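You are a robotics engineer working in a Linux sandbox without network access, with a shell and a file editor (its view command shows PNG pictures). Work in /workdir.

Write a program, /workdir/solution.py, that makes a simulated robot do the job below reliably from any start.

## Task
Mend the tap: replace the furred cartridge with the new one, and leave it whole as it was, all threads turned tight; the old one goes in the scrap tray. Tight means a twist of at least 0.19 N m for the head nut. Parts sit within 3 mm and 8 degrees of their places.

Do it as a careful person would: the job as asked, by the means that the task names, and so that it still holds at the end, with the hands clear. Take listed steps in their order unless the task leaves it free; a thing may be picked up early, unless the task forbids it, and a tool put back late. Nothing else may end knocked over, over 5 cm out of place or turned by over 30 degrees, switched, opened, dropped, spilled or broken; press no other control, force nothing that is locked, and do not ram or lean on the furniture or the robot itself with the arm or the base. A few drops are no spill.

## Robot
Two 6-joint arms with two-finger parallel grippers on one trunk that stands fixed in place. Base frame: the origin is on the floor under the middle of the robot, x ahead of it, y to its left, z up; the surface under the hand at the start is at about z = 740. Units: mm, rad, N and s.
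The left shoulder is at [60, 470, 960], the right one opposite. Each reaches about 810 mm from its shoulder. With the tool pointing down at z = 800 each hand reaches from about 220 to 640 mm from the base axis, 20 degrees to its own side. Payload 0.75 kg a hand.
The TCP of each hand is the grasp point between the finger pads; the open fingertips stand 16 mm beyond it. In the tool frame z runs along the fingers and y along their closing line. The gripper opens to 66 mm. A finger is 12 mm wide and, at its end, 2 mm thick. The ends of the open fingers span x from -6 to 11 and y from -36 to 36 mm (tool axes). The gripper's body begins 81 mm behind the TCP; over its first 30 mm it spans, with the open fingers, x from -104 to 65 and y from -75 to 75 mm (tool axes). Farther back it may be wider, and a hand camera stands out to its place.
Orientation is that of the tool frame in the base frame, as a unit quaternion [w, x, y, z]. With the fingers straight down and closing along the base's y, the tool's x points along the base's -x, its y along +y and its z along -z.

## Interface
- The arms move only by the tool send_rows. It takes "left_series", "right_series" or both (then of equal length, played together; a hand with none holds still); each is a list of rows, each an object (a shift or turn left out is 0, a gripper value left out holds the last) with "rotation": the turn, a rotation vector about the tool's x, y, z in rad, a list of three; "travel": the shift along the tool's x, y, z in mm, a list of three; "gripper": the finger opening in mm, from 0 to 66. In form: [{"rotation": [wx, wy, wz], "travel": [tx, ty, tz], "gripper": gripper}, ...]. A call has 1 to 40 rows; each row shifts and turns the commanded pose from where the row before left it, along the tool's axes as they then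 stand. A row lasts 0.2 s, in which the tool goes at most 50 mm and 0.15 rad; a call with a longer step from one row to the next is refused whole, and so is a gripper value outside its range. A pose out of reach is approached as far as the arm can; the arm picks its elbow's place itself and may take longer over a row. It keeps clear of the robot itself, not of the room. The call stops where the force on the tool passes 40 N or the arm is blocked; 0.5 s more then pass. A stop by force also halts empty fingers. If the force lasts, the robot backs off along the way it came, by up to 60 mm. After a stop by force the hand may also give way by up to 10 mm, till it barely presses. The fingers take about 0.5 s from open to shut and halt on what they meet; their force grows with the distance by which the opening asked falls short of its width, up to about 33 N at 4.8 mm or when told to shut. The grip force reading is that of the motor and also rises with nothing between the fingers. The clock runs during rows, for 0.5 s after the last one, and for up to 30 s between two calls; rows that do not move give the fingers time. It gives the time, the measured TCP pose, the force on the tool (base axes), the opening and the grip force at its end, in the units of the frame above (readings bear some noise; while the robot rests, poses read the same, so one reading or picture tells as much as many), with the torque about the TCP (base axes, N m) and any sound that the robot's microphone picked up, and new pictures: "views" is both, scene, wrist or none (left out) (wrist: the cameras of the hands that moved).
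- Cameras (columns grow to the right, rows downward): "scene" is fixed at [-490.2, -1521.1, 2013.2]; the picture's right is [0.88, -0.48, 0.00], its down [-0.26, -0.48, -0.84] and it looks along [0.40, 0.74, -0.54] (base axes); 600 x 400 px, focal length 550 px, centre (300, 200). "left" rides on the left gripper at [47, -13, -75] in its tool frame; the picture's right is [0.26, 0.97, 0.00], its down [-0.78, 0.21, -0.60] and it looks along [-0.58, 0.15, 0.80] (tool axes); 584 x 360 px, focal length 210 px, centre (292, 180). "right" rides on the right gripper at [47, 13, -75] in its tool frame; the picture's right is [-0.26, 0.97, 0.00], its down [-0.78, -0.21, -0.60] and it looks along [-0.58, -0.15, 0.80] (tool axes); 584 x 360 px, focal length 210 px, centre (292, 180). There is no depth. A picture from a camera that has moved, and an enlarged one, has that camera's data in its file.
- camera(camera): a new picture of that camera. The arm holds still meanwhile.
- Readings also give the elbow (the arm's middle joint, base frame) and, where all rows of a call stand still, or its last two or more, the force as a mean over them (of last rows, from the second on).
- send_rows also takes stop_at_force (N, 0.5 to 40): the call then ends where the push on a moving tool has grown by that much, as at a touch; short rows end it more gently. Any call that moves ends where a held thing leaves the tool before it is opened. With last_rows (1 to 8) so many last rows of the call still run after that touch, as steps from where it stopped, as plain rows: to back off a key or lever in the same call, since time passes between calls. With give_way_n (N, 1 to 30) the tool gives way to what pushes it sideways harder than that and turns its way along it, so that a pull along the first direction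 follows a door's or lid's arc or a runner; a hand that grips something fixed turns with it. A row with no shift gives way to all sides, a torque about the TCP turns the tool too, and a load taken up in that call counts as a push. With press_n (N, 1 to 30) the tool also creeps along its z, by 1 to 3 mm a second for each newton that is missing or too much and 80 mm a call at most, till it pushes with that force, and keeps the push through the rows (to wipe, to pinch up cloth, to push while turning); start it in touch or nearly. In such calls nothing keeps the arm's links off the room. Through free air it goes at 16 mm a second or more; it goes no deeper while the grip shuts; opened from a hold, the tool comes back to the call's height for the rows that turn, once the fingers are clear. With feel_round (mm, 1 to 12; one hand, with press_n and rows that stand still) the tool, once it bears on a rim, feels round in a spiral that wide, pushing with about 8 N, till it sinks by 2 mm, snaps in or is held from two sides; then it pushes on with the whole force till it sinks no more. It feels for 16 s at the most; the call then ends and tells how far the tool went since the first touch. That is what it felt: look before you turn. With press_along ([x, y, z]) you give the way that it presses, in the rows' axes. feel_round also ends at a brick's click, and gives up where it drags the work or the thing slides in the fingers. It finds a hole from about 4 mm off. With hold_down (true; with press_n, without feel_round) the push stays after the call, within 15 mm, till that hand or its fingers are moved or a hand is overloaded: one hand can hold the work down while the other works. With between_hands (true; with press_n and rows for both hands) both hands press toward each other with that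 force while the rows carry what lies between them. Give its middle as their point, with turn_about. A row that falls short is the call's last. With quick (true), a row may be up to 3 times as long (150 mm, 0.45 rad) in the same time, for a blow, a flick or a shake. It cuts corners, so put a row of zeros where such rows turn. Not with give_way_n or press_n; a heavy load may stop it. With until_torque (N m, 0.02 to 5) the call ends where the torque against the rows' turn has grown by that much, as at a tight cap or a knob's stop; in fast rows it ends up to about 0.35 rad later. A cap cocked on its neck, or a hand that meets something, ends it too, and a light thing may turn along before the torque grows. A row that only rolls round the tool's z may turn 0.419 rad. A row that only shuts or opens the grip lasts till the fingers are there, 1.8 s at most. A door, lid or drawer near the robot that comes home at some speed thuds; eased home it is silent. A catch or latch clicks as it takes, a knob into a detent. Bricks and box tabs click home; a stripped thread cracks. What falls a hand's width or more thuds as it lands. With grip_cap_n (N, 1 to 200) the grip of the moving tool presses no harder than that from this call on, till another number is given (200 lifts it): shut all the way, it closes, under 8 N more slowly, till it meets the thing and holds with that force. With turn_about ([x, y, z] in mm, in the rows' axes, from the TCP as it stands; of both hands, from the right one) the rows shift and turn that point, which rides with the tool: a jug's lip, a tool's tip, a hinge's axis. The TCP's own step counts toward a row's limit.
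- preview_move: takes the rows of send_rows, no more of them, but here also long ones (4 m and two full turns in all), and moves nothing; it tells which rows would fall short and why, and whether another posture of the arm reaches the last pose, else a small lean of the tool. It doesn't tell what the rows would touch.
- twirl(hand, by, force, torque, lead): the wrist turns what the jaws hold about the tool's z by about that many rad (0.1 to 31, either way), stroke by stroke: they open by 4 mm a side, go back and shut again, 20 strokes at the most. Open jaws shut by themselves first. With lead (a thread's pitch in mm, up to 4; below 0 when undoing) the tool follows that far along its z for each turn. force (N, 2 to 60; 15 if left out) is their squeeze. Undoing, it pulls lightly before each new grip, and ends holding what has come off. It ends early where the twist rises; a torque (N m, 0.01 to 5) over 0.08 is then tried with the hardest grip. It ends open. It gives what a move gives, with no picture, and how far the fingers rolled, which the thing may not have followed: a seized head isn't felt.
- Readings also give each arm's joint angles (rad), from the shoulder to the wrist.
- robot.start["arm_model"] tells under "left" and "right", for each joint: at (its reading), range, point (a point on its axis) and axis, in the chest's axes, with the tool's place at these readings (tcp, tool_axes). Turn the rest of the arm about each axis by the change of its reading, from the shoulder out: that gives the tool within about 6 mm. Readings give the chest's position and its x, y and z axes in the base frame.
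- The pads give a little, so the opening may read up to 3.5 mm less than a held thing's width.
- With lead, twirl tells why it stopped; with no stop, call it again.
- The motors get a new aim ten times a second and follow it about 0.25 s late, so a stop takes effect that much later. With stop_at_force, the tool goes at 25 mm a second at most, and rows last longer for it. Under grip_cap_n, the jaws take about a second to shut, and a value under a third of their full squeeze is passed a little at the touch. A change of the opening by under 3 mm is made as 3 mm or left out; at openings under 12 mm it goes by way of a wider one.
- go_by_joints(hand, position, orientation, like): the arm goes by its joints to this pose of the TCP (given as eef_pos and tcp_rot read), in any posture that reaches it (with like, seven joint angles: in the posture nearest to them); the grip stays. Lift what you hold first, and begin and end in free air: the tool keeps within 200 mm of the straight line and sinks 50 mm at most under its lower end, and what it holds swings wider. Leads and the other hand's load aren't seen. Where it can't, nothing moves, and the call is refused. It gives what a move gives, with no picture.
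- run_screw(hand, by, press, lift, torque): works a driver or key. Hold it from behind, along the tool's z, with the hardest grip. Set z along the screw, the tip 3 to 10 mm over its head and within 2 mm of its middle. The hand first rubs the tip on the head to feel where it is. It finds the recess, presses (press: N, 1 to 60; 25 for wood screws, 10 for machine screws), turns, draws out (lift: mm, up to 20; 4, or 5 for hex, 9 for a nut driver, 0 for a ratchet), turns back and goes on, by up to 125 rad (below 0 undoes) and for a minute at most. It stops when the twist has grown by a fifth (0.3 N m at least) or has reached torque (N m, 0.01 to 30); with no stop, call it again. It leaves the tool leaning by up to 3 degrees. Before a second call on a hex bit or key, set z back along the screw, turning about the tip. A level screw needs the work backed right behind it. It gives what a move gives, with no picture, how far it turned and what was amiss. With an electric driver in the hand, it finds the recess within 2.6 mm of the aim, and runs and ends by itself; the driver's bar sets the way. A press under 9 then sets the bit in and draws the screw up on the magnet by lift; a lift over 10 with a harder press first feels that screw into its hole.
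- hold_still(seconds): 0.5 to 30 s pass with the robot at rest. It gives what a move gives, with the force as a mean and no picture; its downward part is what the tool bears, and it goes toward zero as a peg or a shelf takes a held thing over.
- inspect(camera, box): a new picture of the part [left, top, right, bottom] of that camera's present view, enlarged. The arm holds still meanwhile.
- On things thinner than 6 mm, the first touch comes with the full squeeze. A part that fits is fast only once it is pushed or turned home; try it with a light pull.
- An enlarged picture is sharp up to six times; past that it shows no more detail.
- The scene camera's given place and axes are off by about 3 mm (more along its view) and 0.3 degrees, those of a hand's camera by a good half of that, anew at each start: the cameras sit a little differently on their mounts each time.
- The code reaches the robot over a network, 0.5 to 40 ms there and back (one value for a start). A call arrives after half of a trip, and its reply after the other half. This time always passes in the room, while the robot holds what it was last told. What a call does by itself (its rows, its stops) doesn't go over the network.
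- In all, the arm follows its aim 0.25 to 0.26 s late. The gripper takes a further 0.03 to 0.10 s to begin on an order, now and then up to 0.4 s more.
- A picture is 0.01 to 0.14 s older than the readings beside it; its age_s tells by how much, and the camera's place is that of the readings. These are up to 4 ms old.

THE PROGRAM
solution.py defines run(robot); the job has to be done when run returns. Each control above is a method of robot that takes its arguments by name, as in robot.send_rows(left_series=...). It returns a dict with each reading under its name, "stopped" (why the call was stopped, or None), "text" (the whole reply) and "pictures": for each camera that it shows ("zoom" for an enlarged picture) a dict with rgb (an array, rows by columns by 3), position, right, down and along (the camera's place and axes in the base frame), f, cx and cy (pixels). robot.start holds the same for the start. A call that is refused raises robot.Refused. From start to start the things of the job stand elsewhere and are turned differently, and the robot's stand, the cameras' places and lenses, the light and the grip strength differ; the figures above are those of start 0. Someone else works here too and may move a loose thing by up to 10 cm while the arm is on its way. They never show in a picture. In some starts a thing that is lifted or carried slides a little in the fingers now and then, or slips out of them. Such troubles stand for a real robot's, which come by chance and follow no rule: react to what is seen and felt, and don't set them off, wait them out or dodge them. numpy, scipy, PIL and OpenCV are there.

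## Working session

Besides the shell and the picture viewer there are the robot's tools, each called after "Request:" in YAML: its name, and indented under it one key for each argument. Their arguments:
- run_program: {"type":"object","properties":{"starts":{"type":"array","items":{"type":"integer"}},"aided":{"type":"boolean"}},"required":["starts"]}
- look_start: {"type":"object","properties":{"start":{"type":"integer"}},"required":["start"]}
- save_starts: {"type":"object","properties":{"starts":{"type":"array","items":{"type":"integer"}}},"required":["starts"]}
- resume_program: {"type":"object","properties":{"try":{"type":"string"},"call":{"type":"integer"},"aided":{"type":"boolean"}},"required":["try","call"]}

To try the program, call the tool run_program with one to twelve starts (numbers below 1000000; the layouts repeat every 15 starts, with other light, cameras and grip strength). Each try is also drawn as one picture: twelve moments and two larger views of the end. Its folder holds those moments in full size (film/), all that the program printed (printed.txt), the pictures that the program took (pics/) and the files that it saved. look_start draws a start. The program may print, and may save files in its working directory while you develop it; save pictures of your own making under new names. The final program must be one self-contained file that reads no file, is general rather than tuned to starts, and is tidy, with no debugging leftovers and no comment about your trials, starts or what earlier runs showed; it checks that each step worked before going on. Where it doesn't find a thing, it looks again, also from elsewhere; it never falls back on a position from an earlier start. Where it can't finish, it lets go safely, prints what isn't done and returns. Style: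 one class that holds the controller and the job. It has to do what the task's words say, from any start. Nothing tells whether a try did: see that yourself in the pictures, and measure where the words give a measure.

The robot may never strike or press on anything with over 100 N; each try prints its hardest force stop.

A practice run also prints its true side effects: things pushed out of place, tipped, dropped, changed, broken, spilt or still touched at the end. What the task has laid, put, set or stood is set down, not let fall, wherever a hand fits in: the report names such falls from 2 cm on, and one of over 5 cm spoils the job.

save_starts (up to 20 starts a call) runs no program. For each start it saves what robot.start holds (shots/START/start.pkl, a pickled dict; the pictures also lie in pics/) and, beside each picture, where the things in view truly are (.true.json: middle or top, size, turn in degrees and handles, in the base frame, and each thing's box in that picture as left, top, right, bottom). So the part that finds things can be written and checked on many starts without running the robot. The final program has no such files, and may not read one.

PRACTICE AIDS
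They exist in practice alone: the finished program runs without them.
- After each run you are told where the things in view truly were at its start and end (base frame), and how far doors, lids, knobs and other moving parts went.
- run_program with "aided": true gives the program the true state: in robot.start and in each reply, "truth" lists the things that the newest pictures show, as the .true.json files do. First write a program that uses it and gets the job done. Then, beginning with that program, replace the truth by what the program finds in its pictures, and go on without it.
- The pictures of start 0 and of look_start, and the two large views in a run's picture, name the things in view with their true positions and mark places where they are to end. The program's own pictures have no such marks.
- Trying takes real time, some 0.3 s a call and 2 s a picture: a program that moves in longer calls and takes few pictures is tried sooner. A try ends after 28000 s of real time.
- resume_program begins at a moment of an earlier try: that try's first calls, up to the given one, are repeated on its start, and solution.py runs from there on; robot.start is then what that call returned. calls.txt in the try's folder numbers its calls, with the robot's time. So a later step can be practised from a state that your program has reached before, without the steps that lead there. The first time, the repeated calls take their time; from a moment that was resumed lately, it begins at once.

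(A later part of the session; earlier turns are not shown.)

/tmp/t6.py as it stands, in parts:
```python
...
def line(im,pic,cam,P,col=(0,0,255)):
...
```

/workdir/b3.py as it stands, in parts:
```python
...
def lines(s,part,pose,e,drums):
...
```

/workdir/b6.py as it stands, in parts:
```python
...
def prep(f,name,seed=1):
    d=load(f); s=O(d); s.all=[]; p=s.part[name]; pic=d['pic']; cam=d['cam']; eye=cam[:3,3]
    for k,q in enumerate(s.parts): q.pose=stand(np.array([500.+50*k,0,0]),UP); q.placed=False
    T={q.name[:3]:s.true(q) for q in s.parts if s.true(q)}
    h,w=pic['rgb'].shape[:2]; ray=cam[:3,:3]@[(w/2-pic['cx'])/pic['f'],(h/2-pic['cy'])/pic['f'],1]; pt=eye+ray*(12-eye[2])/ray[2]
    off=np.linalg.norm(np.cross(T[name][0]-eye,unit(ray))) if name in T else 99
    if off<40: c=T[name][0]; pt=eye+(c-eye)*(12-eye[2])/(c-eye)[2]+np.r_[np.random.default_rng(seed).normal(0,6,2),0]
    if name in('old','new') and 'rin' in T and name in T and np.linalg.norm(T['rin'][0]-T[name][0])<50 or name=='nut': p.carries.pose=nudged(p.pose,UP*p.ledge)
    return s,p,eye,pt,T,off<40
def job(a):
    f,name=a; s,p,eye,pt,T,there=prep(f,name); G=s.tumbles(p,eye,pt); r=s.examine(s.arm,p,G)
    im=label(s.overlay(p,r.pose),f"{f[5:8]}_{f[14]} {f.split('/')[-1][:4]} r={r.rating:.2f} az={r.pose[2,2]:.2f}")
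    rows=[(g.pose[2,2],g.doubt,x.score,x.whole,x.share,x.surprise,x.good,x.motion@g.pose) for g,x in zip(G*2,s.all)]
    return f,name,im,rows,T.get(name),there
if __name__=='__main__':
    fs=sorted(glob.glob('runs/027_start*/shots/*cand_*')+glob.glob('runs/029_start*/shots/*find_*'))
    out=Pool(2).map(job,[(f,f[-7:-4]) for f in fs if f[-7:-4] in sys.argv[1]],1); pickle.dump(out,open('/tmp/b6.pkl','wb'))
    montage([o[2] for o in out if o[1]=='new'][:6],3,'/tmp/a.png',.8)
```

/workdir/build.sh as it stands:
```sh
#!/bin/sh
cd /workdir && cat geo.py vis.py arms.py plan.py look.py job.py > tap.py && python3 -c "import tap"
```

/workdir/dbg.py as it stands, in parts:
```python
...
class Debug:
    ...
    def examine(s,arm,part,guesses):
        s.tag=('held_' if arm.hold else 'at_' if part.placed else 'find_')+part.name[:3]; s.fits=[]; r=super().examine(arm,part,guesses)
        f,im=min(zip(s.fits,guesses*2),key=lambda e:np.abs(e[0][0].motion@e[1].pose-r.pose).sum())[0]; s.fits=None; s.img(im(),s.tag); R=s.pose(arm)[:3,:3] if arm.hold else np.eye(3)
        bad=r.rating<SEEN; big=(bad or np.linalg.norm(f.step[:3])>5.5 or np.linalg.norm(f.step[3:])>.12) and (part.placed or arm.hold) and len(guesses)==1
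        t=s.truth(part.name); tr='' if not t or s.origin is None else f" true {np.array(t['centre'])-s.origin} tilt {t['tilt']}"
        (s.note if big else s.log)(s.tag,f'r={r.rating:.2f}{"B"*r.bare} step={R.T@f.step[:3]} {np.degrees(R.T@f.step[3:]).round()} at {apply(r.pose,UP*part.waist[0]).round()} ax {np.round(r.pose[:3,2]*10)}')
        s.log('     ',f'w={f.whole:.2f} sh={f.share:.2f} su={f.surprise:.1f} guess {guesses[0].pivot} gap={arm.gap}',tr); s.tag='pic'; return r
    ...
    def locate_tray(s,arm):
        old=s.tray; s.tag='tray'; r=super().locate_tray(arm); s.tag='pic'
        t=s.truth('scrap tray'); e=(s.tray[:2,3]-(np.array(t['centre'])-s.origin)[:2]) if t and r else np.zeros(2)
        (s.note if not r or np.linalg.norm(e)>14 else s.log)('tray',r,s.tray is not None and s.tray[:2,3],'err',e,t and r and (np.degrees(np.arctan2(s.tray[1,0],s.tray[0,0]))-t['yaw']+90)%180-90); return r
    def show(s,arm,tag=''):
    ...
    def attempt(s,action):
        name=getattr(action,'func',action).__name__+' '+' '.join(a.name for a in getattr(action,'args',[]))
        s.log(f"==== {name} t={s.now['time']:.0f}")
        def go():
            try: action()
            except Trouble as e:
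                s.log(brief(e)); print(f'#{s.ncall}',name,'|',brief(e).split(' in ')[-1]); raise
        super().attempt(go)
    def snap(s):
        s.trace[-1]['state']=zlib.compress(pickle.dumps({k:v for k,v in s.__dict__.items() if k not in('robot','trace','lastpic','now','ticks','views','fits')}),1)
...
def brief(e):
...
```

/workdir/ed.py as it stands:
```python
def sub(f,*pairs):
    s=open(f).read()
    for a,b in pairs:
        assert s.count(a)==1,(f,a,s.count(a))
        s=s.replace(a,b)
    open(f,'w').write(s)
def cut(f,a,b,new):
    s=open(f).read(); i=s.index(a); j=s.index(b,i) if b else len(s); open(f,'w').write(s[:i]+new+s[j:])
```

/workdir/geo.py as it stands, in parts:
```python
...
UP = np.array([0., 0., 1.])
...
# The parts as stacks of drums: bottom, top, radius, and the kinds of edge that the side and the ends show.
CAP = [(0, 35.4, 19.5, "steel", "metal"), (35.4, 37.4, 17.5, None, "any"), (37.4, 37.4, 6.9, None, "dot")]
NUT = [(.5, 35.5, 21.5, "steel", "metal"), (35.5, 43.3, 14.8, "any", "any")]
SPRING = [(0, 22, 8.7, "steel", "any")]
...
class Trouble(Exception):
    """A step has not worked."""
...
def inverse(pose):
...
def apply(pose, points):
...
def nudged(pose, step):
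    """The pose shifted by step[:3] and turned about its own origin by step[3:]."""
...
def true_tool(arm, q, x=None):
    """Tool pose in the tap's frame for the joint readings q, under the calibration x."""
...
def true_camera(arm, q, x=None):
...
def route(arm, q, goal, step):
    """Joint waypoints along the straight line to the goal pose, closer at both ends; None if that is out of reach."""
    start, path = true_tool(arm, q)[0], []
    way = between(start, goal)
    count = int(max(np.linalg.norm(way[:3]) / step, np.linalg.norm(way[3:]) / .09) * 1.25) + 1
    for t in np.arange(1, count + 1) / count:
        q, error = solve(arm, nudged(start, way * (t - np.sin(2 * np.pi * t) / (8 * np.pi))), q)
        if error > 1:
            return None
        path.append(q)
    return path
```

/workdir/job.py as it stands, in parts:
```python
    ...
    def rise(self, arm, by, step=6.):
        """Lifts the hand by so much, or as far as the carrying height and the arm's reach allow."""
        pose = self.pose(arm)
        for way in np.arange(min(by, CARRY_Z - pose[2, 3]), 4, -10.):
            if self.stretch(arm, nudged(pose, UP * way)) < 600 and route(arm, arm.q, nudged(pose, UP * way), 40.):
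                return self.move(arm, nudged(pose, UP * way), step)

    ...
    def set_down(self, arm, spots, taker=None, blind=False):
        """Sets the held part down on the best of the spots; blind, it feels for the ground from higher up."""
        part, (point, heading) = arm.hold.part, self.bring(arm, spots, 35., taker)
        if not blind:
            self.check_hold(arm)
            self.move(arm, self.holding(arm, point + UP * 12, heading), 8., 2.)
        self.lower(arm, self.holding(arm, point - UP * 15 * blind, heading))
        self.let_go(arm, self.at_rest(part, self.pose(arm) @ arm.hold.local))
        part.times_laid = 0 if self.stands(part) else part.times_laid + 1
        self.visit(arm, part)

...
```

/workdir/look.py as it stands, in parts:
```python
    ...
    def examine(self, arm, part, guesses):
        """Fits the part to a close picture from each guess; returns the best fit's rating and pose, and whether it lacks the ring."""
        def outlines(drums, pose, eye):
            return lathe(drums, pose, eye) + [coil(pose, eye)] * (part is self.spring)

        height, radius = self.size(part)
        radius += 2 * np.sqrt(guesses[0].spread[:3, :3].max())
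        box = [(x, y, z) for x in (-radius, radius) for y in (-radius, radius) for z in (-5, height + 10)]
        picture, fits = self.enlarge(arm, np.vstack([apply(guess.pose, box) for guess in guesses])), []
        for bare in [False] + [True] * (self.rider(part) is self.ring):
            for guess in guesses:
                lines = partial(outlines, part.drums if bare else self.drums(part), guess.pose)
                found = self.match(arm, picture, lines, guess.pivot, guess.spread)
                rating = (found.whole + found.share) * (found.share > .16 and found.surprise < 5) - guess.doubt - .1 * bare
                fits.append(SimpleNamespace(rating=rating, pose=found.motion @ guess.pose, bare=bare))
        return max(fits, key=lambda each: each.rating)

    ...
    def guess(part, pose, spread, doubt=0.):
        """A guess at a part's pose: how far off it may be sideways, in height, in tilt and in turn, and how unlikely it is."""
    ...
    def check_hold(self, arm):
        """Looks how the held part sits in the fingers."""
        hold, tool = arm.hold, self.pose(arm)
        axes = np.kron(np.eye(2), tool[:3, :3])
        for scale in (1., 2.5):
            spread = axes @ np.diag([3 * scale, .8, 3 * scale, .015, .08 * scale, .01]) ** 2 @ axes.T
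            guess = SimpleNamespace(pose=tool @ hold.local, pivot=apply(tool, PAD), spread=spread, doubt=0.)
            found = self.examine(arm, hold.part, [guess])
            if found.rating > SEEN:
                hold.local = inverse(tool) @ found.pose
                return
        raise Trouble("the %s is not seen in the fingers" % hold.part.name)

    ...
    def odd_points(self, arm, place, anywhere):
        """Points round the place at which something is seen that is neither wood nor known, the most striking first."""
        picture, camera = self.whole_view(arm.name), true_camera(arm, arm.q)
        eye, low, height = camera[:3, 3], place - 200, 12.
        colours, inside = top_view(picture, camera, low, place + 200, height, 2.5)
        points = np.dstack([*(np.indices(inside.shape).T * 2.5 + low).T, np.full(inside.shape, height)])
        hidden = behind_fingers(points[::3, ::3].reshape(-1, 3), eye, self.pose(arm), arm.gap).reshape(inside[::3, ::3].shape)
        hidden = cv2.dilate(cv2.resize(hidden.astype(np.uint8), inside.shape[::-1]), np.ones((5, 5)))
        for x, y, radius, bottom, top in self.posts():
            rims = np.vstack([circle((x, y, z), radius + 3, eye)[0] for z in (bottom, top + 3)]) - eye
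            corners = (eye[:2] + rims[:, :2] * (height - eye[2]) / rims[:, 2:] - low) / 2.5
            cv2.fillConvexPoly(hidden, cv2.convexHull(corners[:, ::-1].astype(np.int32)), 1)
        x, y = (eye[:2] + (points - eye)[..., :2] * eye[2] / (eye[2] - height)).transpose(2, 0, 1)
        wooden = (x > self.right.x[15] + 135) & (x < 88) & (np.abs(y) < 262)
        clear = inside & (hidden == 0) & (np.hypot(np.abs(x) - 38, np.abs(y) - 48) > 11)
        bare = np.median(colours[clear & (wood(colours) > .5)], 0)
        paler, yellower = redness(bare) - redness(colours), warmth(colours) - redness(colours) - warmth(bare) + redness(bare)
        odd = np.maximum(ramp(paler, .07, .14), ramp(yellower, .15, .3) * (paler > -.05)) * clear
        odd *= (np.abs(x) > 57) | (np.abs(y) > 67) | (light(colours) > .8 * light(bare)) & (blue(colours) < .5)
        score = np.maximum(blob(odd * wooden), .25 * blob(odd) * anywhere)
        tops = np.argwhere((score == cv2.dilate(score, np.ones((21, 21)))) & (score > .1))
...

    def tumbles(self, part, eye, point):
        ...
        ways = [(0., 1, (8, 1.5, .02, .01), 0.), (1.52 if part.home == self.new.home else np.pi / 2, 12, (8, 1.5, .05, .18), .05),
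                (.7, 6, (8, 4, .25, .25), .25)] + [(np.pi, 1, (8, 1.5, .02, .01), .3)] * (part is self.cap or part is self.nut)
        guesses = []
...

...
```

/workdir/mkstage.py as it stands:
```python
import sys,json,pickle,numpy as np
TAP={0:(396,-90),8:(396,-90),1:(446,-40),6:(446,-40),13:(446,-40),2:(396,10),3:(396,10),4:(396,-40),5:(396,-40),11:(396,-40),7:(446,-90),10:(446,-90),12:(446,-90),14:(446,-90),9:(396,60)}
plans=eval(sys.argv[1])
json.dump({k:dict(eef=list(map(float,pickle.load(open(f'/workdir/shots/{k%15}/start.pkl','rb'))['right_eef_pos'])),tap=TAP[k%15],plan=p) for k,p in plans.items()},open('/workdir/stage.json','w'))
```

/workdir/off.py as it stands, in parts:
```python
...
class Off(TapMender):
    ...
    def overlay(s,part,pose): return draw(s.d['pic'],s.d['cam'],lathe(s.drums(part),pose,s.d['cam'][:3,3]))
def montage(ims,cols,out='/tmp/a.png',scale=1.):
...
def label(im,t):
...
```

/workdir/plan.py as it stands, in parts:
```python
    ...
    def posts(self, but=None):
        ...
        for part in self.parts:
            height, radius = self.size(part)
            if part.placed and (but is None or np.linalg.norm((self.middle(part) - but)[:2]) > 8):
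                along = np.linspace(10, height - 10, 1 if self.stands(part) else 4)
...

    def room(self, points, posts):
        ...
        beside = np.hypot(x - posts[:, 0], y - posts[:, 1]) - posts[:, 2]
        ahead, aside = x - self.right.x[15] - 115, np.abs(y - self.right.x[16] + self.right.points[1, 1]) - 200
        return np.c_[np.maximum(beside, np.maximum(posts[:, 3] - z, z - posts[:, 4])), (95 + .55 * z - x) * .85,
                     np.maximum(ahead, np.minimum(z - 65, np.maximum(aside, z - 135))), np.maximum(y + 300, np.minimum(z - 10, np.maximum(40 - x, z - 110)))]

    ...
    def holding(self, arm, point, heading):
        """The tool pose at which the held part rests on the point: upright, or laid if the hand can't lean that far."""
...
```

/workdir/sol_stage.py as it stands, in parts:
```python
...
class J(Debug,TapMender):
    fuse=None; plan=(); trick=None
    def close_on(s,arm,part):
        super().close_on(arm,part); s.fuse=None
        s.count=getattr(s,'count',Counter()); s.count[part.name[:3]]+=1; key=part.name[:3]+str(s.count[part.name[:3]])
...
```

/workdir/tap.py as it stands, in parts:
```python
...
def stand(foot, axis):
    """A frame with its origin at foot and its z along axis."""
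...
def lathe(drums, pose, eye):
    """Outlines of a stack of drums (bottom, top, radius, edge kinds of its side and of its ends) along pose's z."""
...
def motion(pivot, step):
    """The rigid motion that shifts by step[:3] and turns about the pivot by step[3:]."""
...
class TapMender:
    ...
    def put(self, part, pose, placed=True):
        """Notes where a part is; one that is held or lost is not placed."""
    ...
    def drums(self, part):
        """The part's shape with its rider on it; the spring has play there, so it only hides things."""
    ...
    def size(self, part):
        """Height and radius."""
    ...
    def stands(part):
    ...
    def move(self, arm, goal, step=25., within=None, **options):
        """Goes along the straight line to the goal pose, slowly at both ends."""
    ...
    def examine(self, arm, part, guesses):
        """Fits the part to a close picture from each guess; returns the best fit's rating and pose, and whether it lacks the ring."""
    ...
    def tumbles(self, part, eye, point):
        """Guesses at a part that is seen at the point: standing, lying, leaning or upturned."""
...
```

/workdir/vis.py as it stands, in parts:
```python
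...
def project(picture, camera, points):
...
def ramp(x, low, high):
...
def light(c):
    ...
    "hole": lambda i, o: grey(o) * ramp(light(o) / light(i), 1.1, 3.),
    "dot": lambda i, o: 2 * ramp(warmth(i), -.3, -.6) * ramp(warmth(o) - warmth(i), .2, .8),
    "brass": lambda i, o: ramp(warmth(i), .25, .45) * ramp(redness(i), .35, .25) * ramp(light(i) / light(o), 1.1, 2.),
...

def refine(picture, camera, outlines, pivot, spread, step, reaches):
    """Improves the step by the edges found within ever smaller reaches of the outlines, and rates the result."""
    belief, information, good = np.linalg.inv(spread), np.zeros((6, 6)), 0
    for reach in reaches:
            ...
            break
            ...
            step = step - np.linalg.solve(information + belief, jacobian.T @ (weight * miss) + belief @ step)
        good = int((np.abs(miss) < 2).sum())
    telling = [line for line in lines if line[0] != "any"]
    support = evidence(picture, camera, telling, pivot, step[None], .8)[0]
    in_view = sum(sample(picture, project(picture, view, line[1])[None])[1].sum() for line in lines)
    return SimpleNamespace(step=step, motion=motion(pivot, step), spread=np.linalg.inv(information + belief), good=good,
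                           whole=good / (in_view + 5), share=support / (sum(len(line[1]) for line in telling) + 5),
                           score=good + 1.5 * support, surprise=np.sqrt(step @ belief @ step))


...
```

View /tmp/a.png

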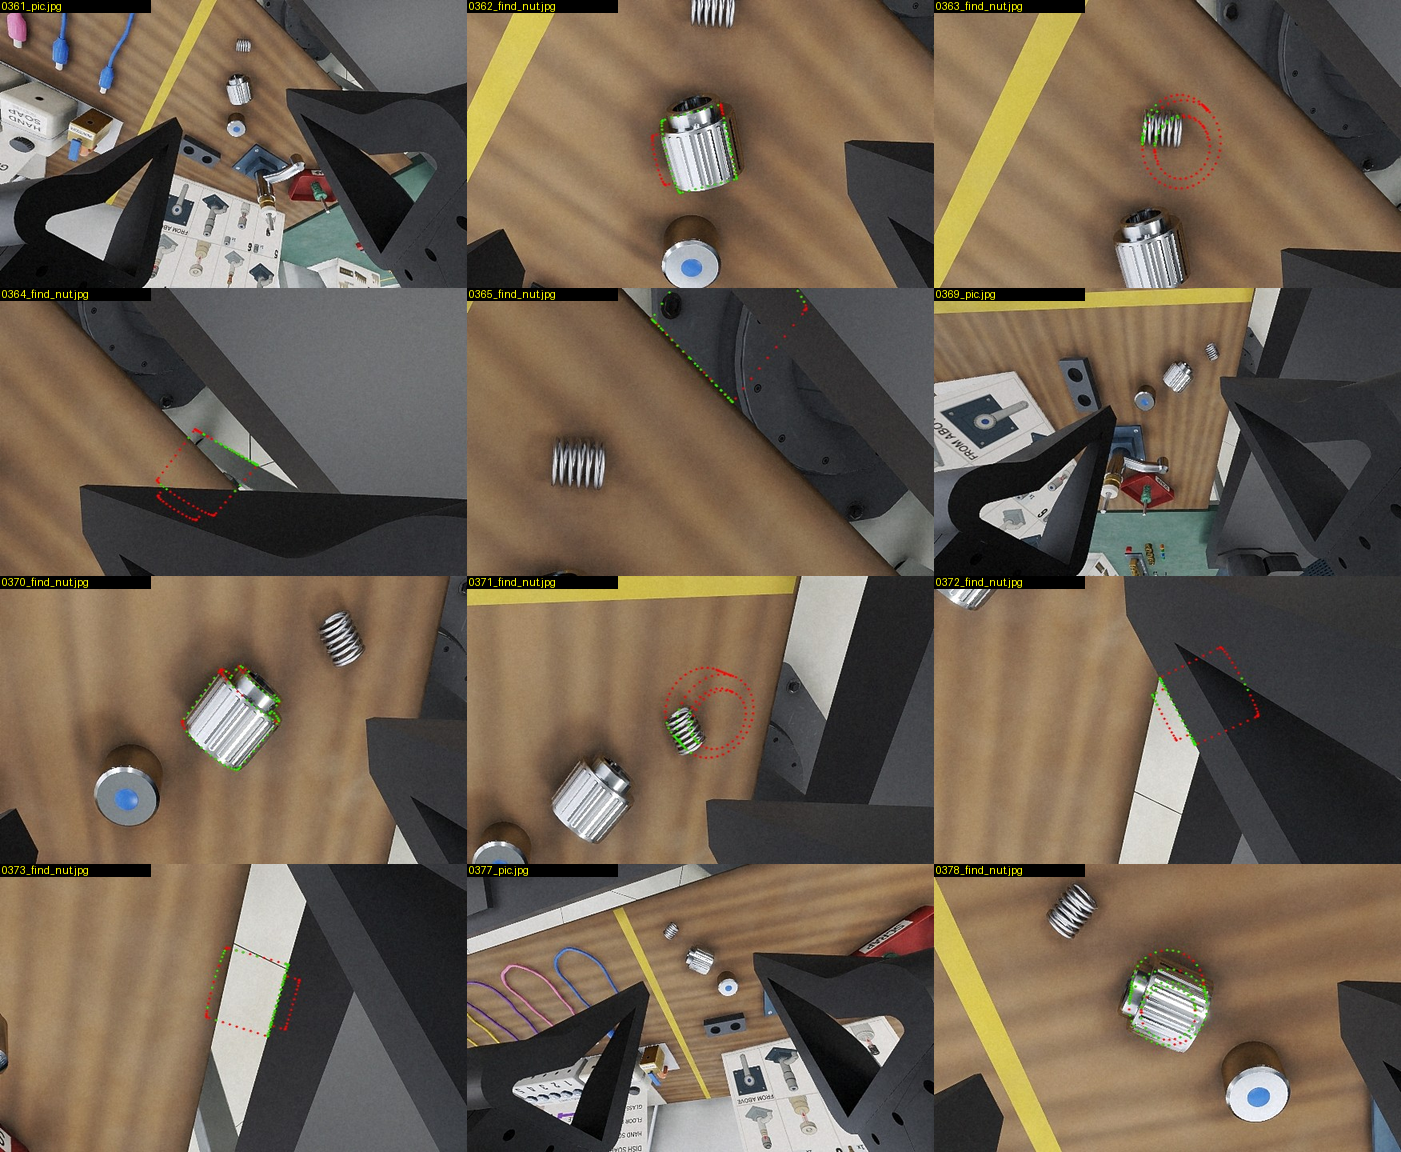

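```bash
cd /workdir && python3 - <<'E'
from ed import *
sub('geo.py',('(37.4, 37.4, 6.9, None, "dot")]','(37.4, 37.4, 6.9, None, "dot"), (0, 0, 16, None, "dark")]'),
 ('(35.5, 43.3, 14.8, "any", "any")]','(35.5, 43.3, 14.8, "any", "any"), (.5, .5, 17.5, None, "dark")]'),
 ('''        if error > 1:
            return None
        path.append(q)''','''        if error > 1 or q[4] < bend:
            return None
        path.append(q)'''),
 ("    start, path = true_tool(arm, q)[0], []\n","    start, path, bend = true_tool(arm, q)[0], [], min(q[4] - .02, .22)  # a straight wrist can't be steered\n"))
sub('vis.py',('    "dot": lambda','    "dark": lambda i, o: ramp(light(o) / light(i), 1.2, 3.),\n    "dot": lambda'),
 ("good=good,\n","good=good, in_view=in_view,\n"))
sub('look.py',("wooden = (x > self.right.x[15] + 135) & (x < 88)","wooden = (x > -232) & (x < 88)"),
("""                rating = (found.whole + found.share) * (found.share > .16 and found.surprise < 5) - guess.doubt - .1 * bare
""","""                faint = (part is self.cap or part is self.nut) and abs(guess.pose[2, 2]) < .3
                rating = (found.whole + found.share + .2 * faint) * (found.share > .16 and found.surprise < 5) - guess.doubt - .1 * bare
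                if part.sought:
                    rating *= ramp(found.in_view / sum(len(line[1]) for line in lines(eye)), .2, .75)
"""),
("""        height, radius = self.size(part)
        radius += 2 *""","""        (height, radius), eye = self.size(part), true_camera(arm, arm.q)[:3, 3]
        radius += 2 *"""),
('''        """Looks how the held part sits in the fingers."""''','''        """Looks how the held part sits in the fingers; returns whether it saw that."""'''),
('''                hold.local = inverse(tool) @ found.pose
                return
        raise Trouble("the %s is not seen in the fingers" % hold.part.name)''','''                hold.local = inverse(tool) @ found.pose
                return True
        return False'''))
sub('job.py',('''        if not blind:
            self.check_hold(arm)
            self.move(arm, self.holding(arm, point + UP * 12, heading), 8., 2.)
''','''        blind = blind or not self.check_hold(arm)
        if not blind:
            self.move(arm, self.holding(arm, point + UP * 12, heading), 8., 2.)
'''),
('''            self.check_hold(arm)
            aim =''','''            if not self.check_hold(arm):
                raise Trouble("the %s is not seen in the fingers" % arm.hold.part.name)
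            aim ='''),
("route(arm, arm.q, nudged(pose, UP * way), 40.):","route(arm, arm.q, nudged(pose, UP * way), step):"))
sub('plan.py',("""        ahead, aside = x - self.right.x[15] - 115, np.abs(y - self.right.x[16] + self.right.points[1, 1]) - 200
""",""),("np.maximum(ahead, np.minimum(z - 65, np.maximum(aside, z - 135)))","np.maximum(x - self.right.x[15] - 105, z - 135)"))
sub('b6.py',("    return s,p,eye","    p.sought=True\n    return s,p,eye"),("glob.glob('runs/029_start*/shots/*find_*'))","glob.glob('runs/029_start*/shots/*find_*')+glob.glob('runs/03*_start*/shots/*find_*'))"),
 ("    return f,name,im,rows,T.get(name),there","    return f,name,im,rows,T.get(name),there,r"),
 ("    montage([o[2] for o in out if o[1]=='new'][:6],3,'/tmp/a.png',.8)","""    for f,name,im,rows,T,there,r in out:
        best={}
        for az,doubt,score,whole,share,su,good,pose in rows:
            k='U' if az>.99 else 'D' if az<-.99 else 'L' if abs(az)<.1 else 'A'; best[k]=max(best.get(k,0),(whole+share)*(share>.16 and su<5))
        if there or r.rating>.5: print(f[5:8],f[14],f.split('/')[-1][:4],name,T[1] if there else 'FALSE',f'r={r.rating:.2f} az={r.pose[2,2]:.1f}',' '.join(f'{k}{v:.2f}' for k,v in best.items()),there and (apply(r.pose,UP*{'cap':18.7,'nut':21.6,'spr':11,'rin':4.7}.get(name,45.5))-T[0]).round())"""))
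E
./build.sh; OMP_NUM_THREADS=1 python3 b6.py "cap nut"
```

```text
027 1 0224 cap 0 r=1.50 az=1.0 U1.50 L0.43 A1.14 D0.69 [-0.  1.  1.]
027 1 0225 nut 0 r=0.91 az=1.0 U0.91 L0.61 A0.83 D0.76 [-0. -1.  1.]
027 1 0235 cap 0 r=1.48 az=1.0 U1.48 L0.53 A1.01 D0.76 [-0.  1.  1.]
027 1 0236 nut 0 r=0.95 az=1.0 U0.95 L0.54 A1.00 D0.81 [-1.  1.  3.]
027 1 0243 nut 0 r=1.08 az=1.0 U1.08 L0.51 A1.00 D0.79 [-0.  0.  1.]
027 1 0250 cap 0 r=0.93 az=1.0 U1.16 L0.58 A1.06 D0.91 [-1. -1.  1.]
027 2 0216 cap 0 r=1.29 az=1.0 U1.29 L0.37 A1.03 D0.73 [-0. -0.  1.]
027 2 0224 cap 0 r=1.26 az=1.0 U1.26 L0.38 A0.94 D0.81 [-0.  0.  1.]
027 2 0235 cap 0 r=0.00 az=0.7 U0.00 L0.97 A0.92 D0.00 [ 6. -5.  8.]
027 4 0210 nut 0 r=1.05 az=1.0 U1.05 L0.48 A1.03 D0.93 [-2. -3.  2.]
027 4 0220 nut 0 r=1.10 az=1.0 U1.10 L0.57 A0.97 D0.95 [-2. -0.  3.]
027 4 0227 nut 0 r=1.15 az=1.0 U1.15 L0.47 A1.08 D0.97 [ 0. -1.  2.]
027 7 0218 cap 0 r=1.15 az=1.0 U1.15 L0.00 A0.96 D0.00 [-0.  0.  1.]
027 7 0227 cap 0 r=1.20 az=1.0 U1.20 L0.29 A0.90 D0.61 [-0.  1.  1.]
027 7 0238 cap 0 r=1.59 az=1.0 U1.59 L0.36 A1.45 D0.59 [-0. -1.  1.]
029 1 0059 cap 0 r=1.47 az=1.0 U1.47 L0.46 A1.20 D0.60 [-0. -0.  1.]
029 4 0213 nut 0 r=1.23 az=1.0 U1.23 L0.52 A1.11 D0.90 [-1. -0.  2.]
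029 4 0476 nut 0 r=1.20 az=1.0 U1.20 L0.43 A1.04 D0.93 [-1. -1.  3.]
031 0 0055 cap 89 r=1.00 az=0.0 U0.00 L0.85 A0.45 D0.00 [ 0.  0. -0.]
031 0 0061 cap 89 r=0.93 az=-0.1 U0.41 L0.78 A0.65 D0.41 [2. 1. 0.]
031 0 0066 cap 89 r=1.43 az=0.0 U0.00 L1.28 A0.76 D0.00 [ 1. -0. -1.]
031 1 0362 nut 90 r=0.71 az=0.0 U0.00 L0.56 A0.61 D0.34 [-0.  1.  1.]
031 1 0364 nut FALSE r=0.89 az=0.2 U0.00 L0.74 A0.00 D0.00 False
031 1 0365 nut FALSE r=0.69 az=-0.1 U0.00 L0.54 A0.54 D0.00 False
031 1 0370 nut 90 r=0.73 az=-0.0 U0.00 L0.58 A0.67 D0.00 [ 0.  1. -1.]
031 1 0372 nut FALSE r=1.19 az=0.0 U0.00 L1.37 A0.58 D0.26 False
031 1 0378 nut 90 r=0.55 az=0.1 U0.00 L0.40 A0.53 D0.00 [ 9. -4.  0.]
031 1 0379 nut FALSE r=0.95 az=-0.0 U0.00 L0.80 A0.00 D0.00 False
031 1 0380 nut FALSE r=1.08 az=-0.0 U0.00 L0.93 A0.54 D0.00 False
031 1 0381 nut FALSE r=0.87 az=-0.0 U0.00 L0.72 A0.53 D0.00 False
031 1 0396 nut 90 r=0.67 az=-0.0 U0.39 L0.52 A0.62 D0.00 [-0.  4. -0.]
031 1 0399 nut FALSE r=0.66 az=0.1 U0.00 L0.51 A0.65 D0.00 False
031 1 0404 nut 90 r=0.99 az=-0.0 U0.57 L0.84 A0.72 D0.00 [ 0.  1. -0.]
031 1 0406 nut FALSE r=0.86 az=0.0 U0.00 L1.24 A0.48 D0.00 False
```

```bash
cd /workdir && cat > _t.py <<'E'
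from b6 import *
ims=[]
for n in('0364','0372','0380','0378','0396','0362'):
    f=glob.glob(f'runs/031_start1/shots/{n}*')[0]; s,p,eye,pt,T,there=prep(f,'nut'); G=s.tumbles(p,eye,pt); r=s.examine(s.arm,p,G)
    x,g=min(zip(s.all,G),key=lambda e:np.abs(e[0].motion@e[1].pose-r.pose).sum())
    print(n,f'r={r.rating:.2f} good={x.good} inview={x.in_view} w={x.whole:.2f} sh={x.share:.2f}',[(l[0],len(l[1])) for l in lathe(s.drums(p),g.pose,eye)],x.step[:3])
    ims.append(label(s.overlay(p,r.pose),n))
montage(ims,3,'/tmp/a.png',.8)
E
python3 _t.py
```

```text
0364 r=0.89 good=55 inview=116 w=0.45 sh=0.28 [('metal', 40), ('steel', 21), ('steel', 9), ('steel', 9), ('any', 0), ('any', 17), ('any', 1), ('any', 1), ('dark', 17)] [-23.    0.5   0.2]
0372 r=1.19 good=57 inview=61 w=0.86 sh=0.51 [('steel', 21), ('steel', 21), ('steel', 9), ('steel', 9), ('any', 0), ('any', 17), ('any', 2), ('any', 2), ('dark', 16)] [-20.4 -13.5   0. ]
0380 r=1.08 good=68 inview=116 w=0.56 sh=0.37 [('metal', 30), ('steel', 22), ('steel', 9), ('steel', 9), ('any', 24), ('any', 2), ('any', 2), ('any', 2), ('dark', 0)] [ 7.8  6.4 -0.1]
0378 r=0.55 good=26 inview=119 w=0.21 sh=0.19 [('metal', 40), ('steel', 22), ('steel', 9), ('steel', 9), ('any', 0), ('any', 16), ('any', 0), ('any', 0), ('dark', 34)] [ 4.3 -7.  -0.3]
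0396 r=0.67 good=33 inview=101 w=0.31 sh=0.21 [('metal', 30), ('steel', 21), ('steel', 9), ('steel', 9), ('any', 24), ('any', 1), ('any', 2), ('any', 2), ('dark', 0)] [ 0.6 -2.7 -0.7]
0362 r=0.71 good=45 inview=115 w=0.38 sh=0.19 [('metal', 29), ('steel', 21), ('steel', 9), ('steel', 9), ('any', 24), ('any', 17), ('any', 2), ('any', 2), ('dark', 0)] [ 0.1 -1.3  0.6]
```

View /tmp/a.png

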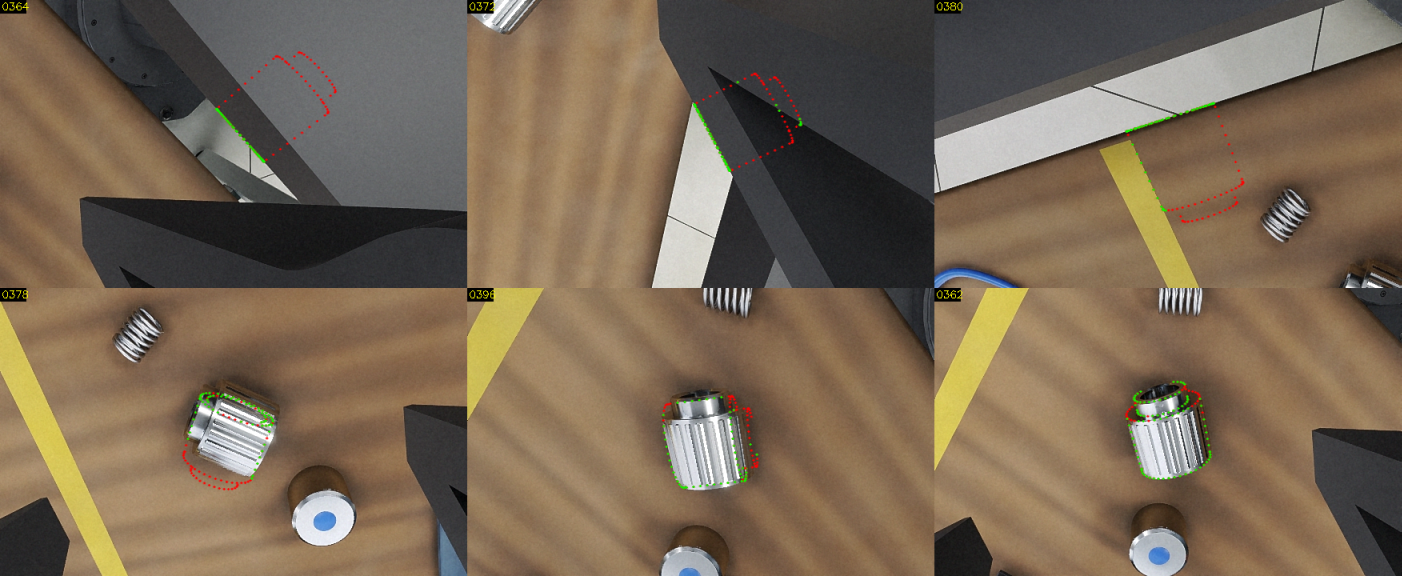

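```bash
cd /workdir && python3 - <<'E'
from ed import *
sub('vis.py',("good=good, in_view=in_view,\n","good=len(good), extent=area(good),\n"),
 ("belief, information, good = np.linalg.inv(spread), np.zeros((6, 6)), 0","belief, information, good = np.linalg.inv(spread), np.zeros((6, 6)), []"),
 ("        good = int((np.abs(miss) < 2).sum())\n","        good = places[np.abs(miss) < 2] * picture[\"f\"]\n"),
 ("whole=good / (in_view + 5)","whole=len(good) / (in_view + 5)"),("score=good + 1.5","score=len(good) + 1.5"),
 ("def refine(",'''def area(pixels):
    return cv2.contourArea(cv2.convexHull(pixels.astype(np.float32))) if len(pixels) > 2 else 0.


def refine('''))
sub('look.py',("""                if part.sought:
                    rating *= ramp(found.in_view / sum(len(line[1]) for line in lines(eye)), .2, .75)
""","""                if part.sought:  # a find counts only if its edges enclose most of the part
                    outline = apply(found.motion, np.vstack([line[1] for line in lines(camera[:3, 3])]))
                    rating *= ramp(found.extent / (area(project(picture, camera, outline)) + 1), .4, .72)
"""),("(height, radius), eye = self.size(part), true_camera(arm, arm.q)[:3, 3]","(height, radius), camera = self.size(part), true_camera(arm, arm.q)"),
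("[(np.pi, 1, (8, 1.5, .02, .01), .3)]","[(np.pi, 1, (8, 1.5, .02, .01), .1)]"))
E
./build.sh; OMP_NUM_THREADS=1 python3 b6.py "cap nut new old spr rin" | awk '{print $1,$2,$3,$4,$5,$6,$7}' | sort -k4,4 -k6,6 | awk '{k=$4; if(k!=p) printf "\n%s: ",k; p=k; sub("r=","",$6); sub("az=","",$7); printf "%s(%s|%s) ",$6,$5,$7}'
```

```text
cap: 0.00(0|1.0) 0.93(89|-0.1) 1.00(89|0.0) 1.15(0|1.0) 1.16(0|1.0) 1.20(0|1.0) 1.26(0|1.0) 1.29(0|1.0) 1.43(89|0.0) 1.47(0|1.0) 1.48(0|1.0) 1.50(0|1.0) 1.59(0|1.0) 
new: 0.34(84|0.0) 0.76(84|0.1) 0.77(84|0.1) 0.77(84|0.1) 0.78(84|0.1) 0.80(84|0.1) 0.86(84|0.1) 0.96(84|0.1) 1.04(84|0.1) 1.25(0|1.0) 1.30(0|1.0) 1.31(0|1.0) 
nut: 0.40(90|0.1) 0.56(FALSE|-0.1) 0.63(FALSE|0.1) 0.67(90|-0.0) 0.70(FALSE|0.1) 0.71(90|0.0) 0.72(FALSE|-0.0) 0.73(90|-0.0) 0.91(0|1.0) 0.95(0|1.0) 0.99(90|-0.0) 1.05(0|1.0) 1.08(0|1.0) 1.10(0|1.0) 1.15(0|1.0) 1.20(0|1.0) 1.23(0|1.0) 
old: 0.64(33|0.8) 0.73(33|0.9) 0.73(33|0.9) 0.82(84|0.0) 0.83(84|0.1) 0.89(84|0.1) 0.98(0|1.0) 1.03(0|1.0) 1.14(0|1.0) 1.15(0|1.0) 1.16(0|1.0) 1.23(0|1.0) 1.26(0|1.0) 1.33(0|1.0) 
rin: 0.41(0|-0.0) 0.45(0|0.0) 0.48(0|0.0) 1.09(180|1.0) 1.26(0|1.0) 1.27(0|1.0) 1.33(0|1.0) 1.33(0|1.0) 1.34(0|1.0) 1.35(0|1.0) 1.36(0|1.0) 1.37(180|1.0) 1.37(0|1.0) 1.40(180|1.0) 1.40(0|1.0) 1.42(0|1.0) 1.44(180|1.0) 1.46(0|1.0) 1.46(0|1.0) 1.47(0|1.0) 1.51(0|1.0) 
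spr: 0.29(90|0.0) 0.63(50|1.0) 0.67(0|1.0) 0.70(0|1.0) 0.73(0|0.9) 0.86(90|-0.0) 0.94(90|-0.1) 0.97(90|-0.0) 1.00(90|-0.0) 1.02(50|0.5) 1.04(50|-0.0) 1.17(90|0.1) 
```

```bash
cd /workdir && python3 - <<'E'
from ed import *
sub('look.py',("""                faint = (part is self.cap or part is self.nut) and abs(guess.pose[2, 2]) < .3
                rating = (found.whole + found.share + .2 * faint) *""","""                faint = {"cap": .15, "nut": .3}.get(part.name, 0) * (abs(guess.pose[2, 2]) < .3)  # lying, they mirror the table
                rating = (found.whole + found.share + faint) *"""))
sub('sol_stage.py',("    def close_on(s,arm,part):\n","""    def flipping(s,part): return s.plan.get('flip')==part.name and abs(part.pose[2,2])<.5
    def flip(s,part): part.pose=stand(apply(part.pose,UP*2*part.waist[0]),-part.pose[:3,2])
    def grips(s,arm,part):
        f=s.flipping(part) and arm.hold is None
        if f: s.flip(part)
        try: return super().grips(arm,part)
        finally:
            if f: s.flip(part)
    def check_hold(s,arm): return not getattr(arm.hold,'fake',0) and super().check_hold(arm)
    def let_go(s,arm,pose=None):
        h=arm.hold; super().let_go(arm,pose)
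        if getattr(h,'fake',0):
            if s.stands(h.part): s.plan.pop('flip'); s.put(h.part,h.part.pose,False); raise Trouble('staged flip')
            s.flip(h.part)
    def close_on(s,arm,part):
        f=s.flipping(part)
        if f: s.flip(part)
        s.close_on2(arm,part); arm.hold.fake=f
    def close_on2(s,arm,part):
"""))
sub('dbg.py',("        super().attempt(go)\n","        import contextlib,io\n        out=io.StringIO()\n        with contextlib.redirect_stdout(out): super().attempt(go)\n        print(''.join(l for l in out.getvalue().splitlines(1) if not l.startswith('Trouble')),end='')\n"),
("print(f'#{s.ncall}',name,'|',brief(e).split(' in ')[-1]); raise","print(f'#{s.ncall}',str(e)[4:60],'|','>'.join(brief(e).split(' in ')[-1].split('>')[:5])); raise"),
("(s.note if not r or np.linalg.norm(e)>14 else s.log)","(s.note if np.linalg.norm(e)>14 else s.log)"),
("np.linalg.norm(f.step[:3])>5.5 or np.linalg.norm(f.step[3:])>.12)","np.linalg.norm(f.step[:3])>9 or np.linalg.norm(f.step[3:])>.25)"))
E
./build.sh; python3 mkstage.py "{1:{'nut1':[-150,-150,70,-1.1]},7:{'cap1':[-130,-150,70,-1.1],'flip':'cap'},3:{'mvnut':[-50,60],'mvcap':[30,-70],'rin1':100},9:{'nut2':[-110,-140,70,-1.4],'flip':'nut'}}"; cp sol_stage.py solution.py
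```

```text
(no output)
```

Request:
run_program:
  starts: [1,7,3,9]
  aided: true

```text
start 1: the program ran to its end; ended at 977 s after 830 calls; force stops 0; side effects: none; picture: runs/032_start1/film.png
truly, at the start (base frame, mm): new cartridge middle [496.0, -175.0, 789.0], turned -90.0 degrees; head nut middle [446.0, -40.0, 871.0], turned -90.0 degrees; push cap middle [446.0, -40.0, 904.0], turned -90.0 degrees; scrap top [401.0, 134.0, 744.0], turned -57.0 degrees; scrap tray middle [401.0, 134.0, 755.0], turned -57.0 degrees; leaflet middle [690.0, -10.0, 873.0], turned -84.0 degrees; blue connector middle [448.0, -424.0, 748.0], turned -90.0 degrees; blue tube middle [320.0, -460.0, 743.0]
truly, at the end (base frame, mm): head nut middle [446.0, -40.0, 871.0], turned 7.0 degrees; push cap middle [446.0, -40.0, 904.0], turned -94.0 degrees; furred cartridge middle [403.0, 134.0, 789.0], turned -109.0 degrees; scrap top [401.0, 134.0, 744.0], turned -57.0 degrees; blue tube middle [320.0, -460.0, 743.0]; blue connector middle [448.0, -424.0, 748.0], turned -90.0 degrees; scrap tray middle [401.0, 134.0, 755.0], turned -57.0 degrees; blue connector middle [448.0, -496.0, 748.0], turned -90.0 degrees; pink connector middle [448.0, -554.0, 748.0], turned -90.0 degrees
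#160 STAGED drop nut from [-167. -168.   58.]
#162 ed | take_off>fetch
#181 FOUND nut [-123. -162.   19.] [ 2. 10.  0.] (array([-123., -163.,   21.]), 90)
#187 FOUND spr [ -78. -101.    8.] [6. 8. 0.] (array([ -78., -102.,    9.]), 90)
#410 held_nut r=0.00 step=[ 1.6 -0.3 -4.4] [ 1. -2. -0.] at [ -70. -216.   60.] ax [ 0.  2. 10.]
#411 held_nut r=0.00 step=[ 1.6  0.  -4.6] [ 0. -3. -0.] at [ -70. -216.   60.] ax [ 0.  2. 10.]
#780 at_cap r=1.74 step=[-6.5 -9.5  0.5] [-0. -0.  0.] at [ -77. -144.   19.] ax [ 0.  0. 10.]
The tap is mended.
calls 830

start 7: the program ran to its end; ended at 675 s after 520 calls; force stops 0; side effects: none; picture: runs/032_start7/film.png
truly, at the start (base frame, mm): new cartridge middle [496.0, -225.0, 789.0], turned -90.0 degrees; head nut middle [446.0, -90.0, 871.0], turned -90.0 degrees; push cap middle [446.0, -90.0, 904.0], turned -90.0 degrees; scrap top [445.0, 129.0, 744.0], turned -94.0 degrees; scrap tray middle [445.0, 129.0, 755.0], turned -94.0 degrees; blue connector middle [448.0, -474.0, 748.0], turned -90.0 degrees; blue tube middle [320.0, -510.0, 743.0]; blue connector middle [448.0, -546.0, 748.0], turned -90.0 degrees; pink connector middle [448.0, -604.0, 748.0], turned -90.0 degrees
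truly, at the end (base frame, mm): head nut middle [446.0, -90.0, 871.0], turned -99.0 degrees; push cap middle [446.0, -90.0, 904.0], turned 26.0 degrees; furred cartridge middle [445.0, 125.0, 789.0], turned -121.0 degrees; scrap top [445.0, 129.0, 744.0], turned -94.0 degrees; blue tube middle [320.0, -510.0, 743.0]; blue connector middle [448.0, -474.0, 748.0], turned -90.0 degrees; scrap tray middle [445.0, 129.0, 755.0], turned -94.0 degrees; blue connector middle [448.0, -546.0, 748.0], turned -90.0 degrees; pink connector middle [448.0, -604.0, 748.0], turned -90.0 degrees
#50 STAGED drop cap from [-145. -164.   68.]
#52 ed | take_off>fetch
#70 FOUND cap [-59. -55.  27.] [-2. -1. 10.] (array([-58., -53.,  23.]), 16)
The tap is mended.
calls 520

start 3: the program ran to its end; ended at 826 s after 657 calls; force stops 0; side effects: none; picture: runs/032_start3/film.png
truly, at the start (base frame, mm): new cartridge middle [446.0, -125.0, 789.0], turned -90.0 degrees; head nut middle [396.0, 10.0, 871.0], turned -90.0 degrees; push cap middle [396.0, 10.0, 904.0], turned -90.0 degrees; scrap top [345.0, 162.0, 744.0], turned -90.0 degrees; scrap tray middle [345.0, 162.0, 755.0], turned -90.0 degrees; leaflet middle [661.0, 43.0, 873.0], turned -102.0 degrees
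truly, at the end (base frame, mm): head nut middle [396.0, 10.0, 871.0], turned -32.0 degrees; push cap middle [396.0, 10.0, 904.0], turned -89.0 degrees; furred cartridge middle [344.0, 163.0, 789.0], turned -84.0 degrees; scrap top [346.0, 162.0, 744.0], turned -90.0 degrees; blue tube middle [270.0, -410.0, 743.0]; blue connector middle [398.0, -374.0, 748.0], turned -90.0 degrees; scrap tray middle [346.0, 162.0, 755.0], turned -90.0 degrees; blue connector middle [398.0, -446.0, 748.0], turned -90.0 degrees; pink connector middle [398.0, -504.0, 748.0], turned -90.0 degrees
#241 STAGED drop rin from [  8. -20. 210.]
#243 ed | take_off>seat>bring>travel>move
#254 FOUND rin [-18. -92.   6.] [-0.  0. 10.] (array([-18., -92.,   4.]), 180)
#405 STAGED belief mvnut [-50, 60]
#410 at_nut r=0.00 step=[-6.1 15.1  0.7] [-0. -0.  0.] at [-185.  -39.   19.] ax [ 0. -0. 10.]
#410 nut is not where it was | put_on>fetch>take>visit>locate
#424 FOUND nut [-129. -115.   23.] [ 0.  0. 10.] (array([-129., -115.,   21.]), 0)
#548 STAGED belief mvcap [30, -70]
#552 at_cap r=0.00 step=[23.1 11.6  0.7] [-0. -0.  0.] at [   4. -191.   19.] ax [ 0.  0. 10.]
#552 cap is not where it was | put_on>fetch>take>visit>locate
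#564 FOUND cap [ -50. -133.   19.] [ 0. -0. 10.] (array([ -50., -134.,   18.]), 0)
The tap is mended.
calls 657

start 9: the program ran to its end; ended at 729 s after 566 calls; force stops 0; side effects: none; picture: runs/032_start9/film.png
truly, at the start (base frame, mm): new cartridge middle [446.0, -75.0, 789.0], turned -90.0 degrees; head nut middle [396.0, 60.0, 871.0], turned -90.0 degrees; push cap middle [396.0, 60.0, 904.0], turned -90.0 degrees; scrap top [312.0, 262.0, 744.0], turned -90.0 degrees; scrap tray middle [312.0, 262.0, 755.0], turned -90.0 degrees; leaflet middle [617.0, 57.0, 873.0], turned -90.0 degrees; blue connector middle [398.0, -324.0, 748.0], turned -90.0 degrees
truly, at the end (base frame, mm): head nut middle [396.0, 60.0, 871.0], turned -39.0 degrees; push cap middle [396.0, 60.0, 904.0], turned -87.0 degrees; furred cartridge middle [312.0, 262.0, 789.0], turned -79.0 degrees; scrap top [312.0, 262.0, 744.0], turned -90.0 degrees; blue tube middle [270.0, -360.0, 743.0]; scrap tray middle [312.0, 262.0, 755.0], turned -90.0 degrees; blue connector middle [398.0, -324.0, 748.0], turned -90.0 degrees; blue connector middle [398.0, -396.0, 748.0], turned -90.0 degrees; pink connector middle [398.0, -454.0, 748.0], turned -90.0 degrees
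#49 held_cap r=0.00 step=[ 5.3  0.4 14.9] [ -3. -10.   0.] at [ -71. -134.   38.] ax [ 1. -2. 10.]
#50 held_cap r=1.73 step=[ 5.3  0.4 15. ] [ -3. -10.   0.] at [ -71. -134.   38.] ax [ 1. -2. 10.]
#341 right arm cannot reach that far | put_on>fetch>travel>move
The tap is mended.
calls 566
```

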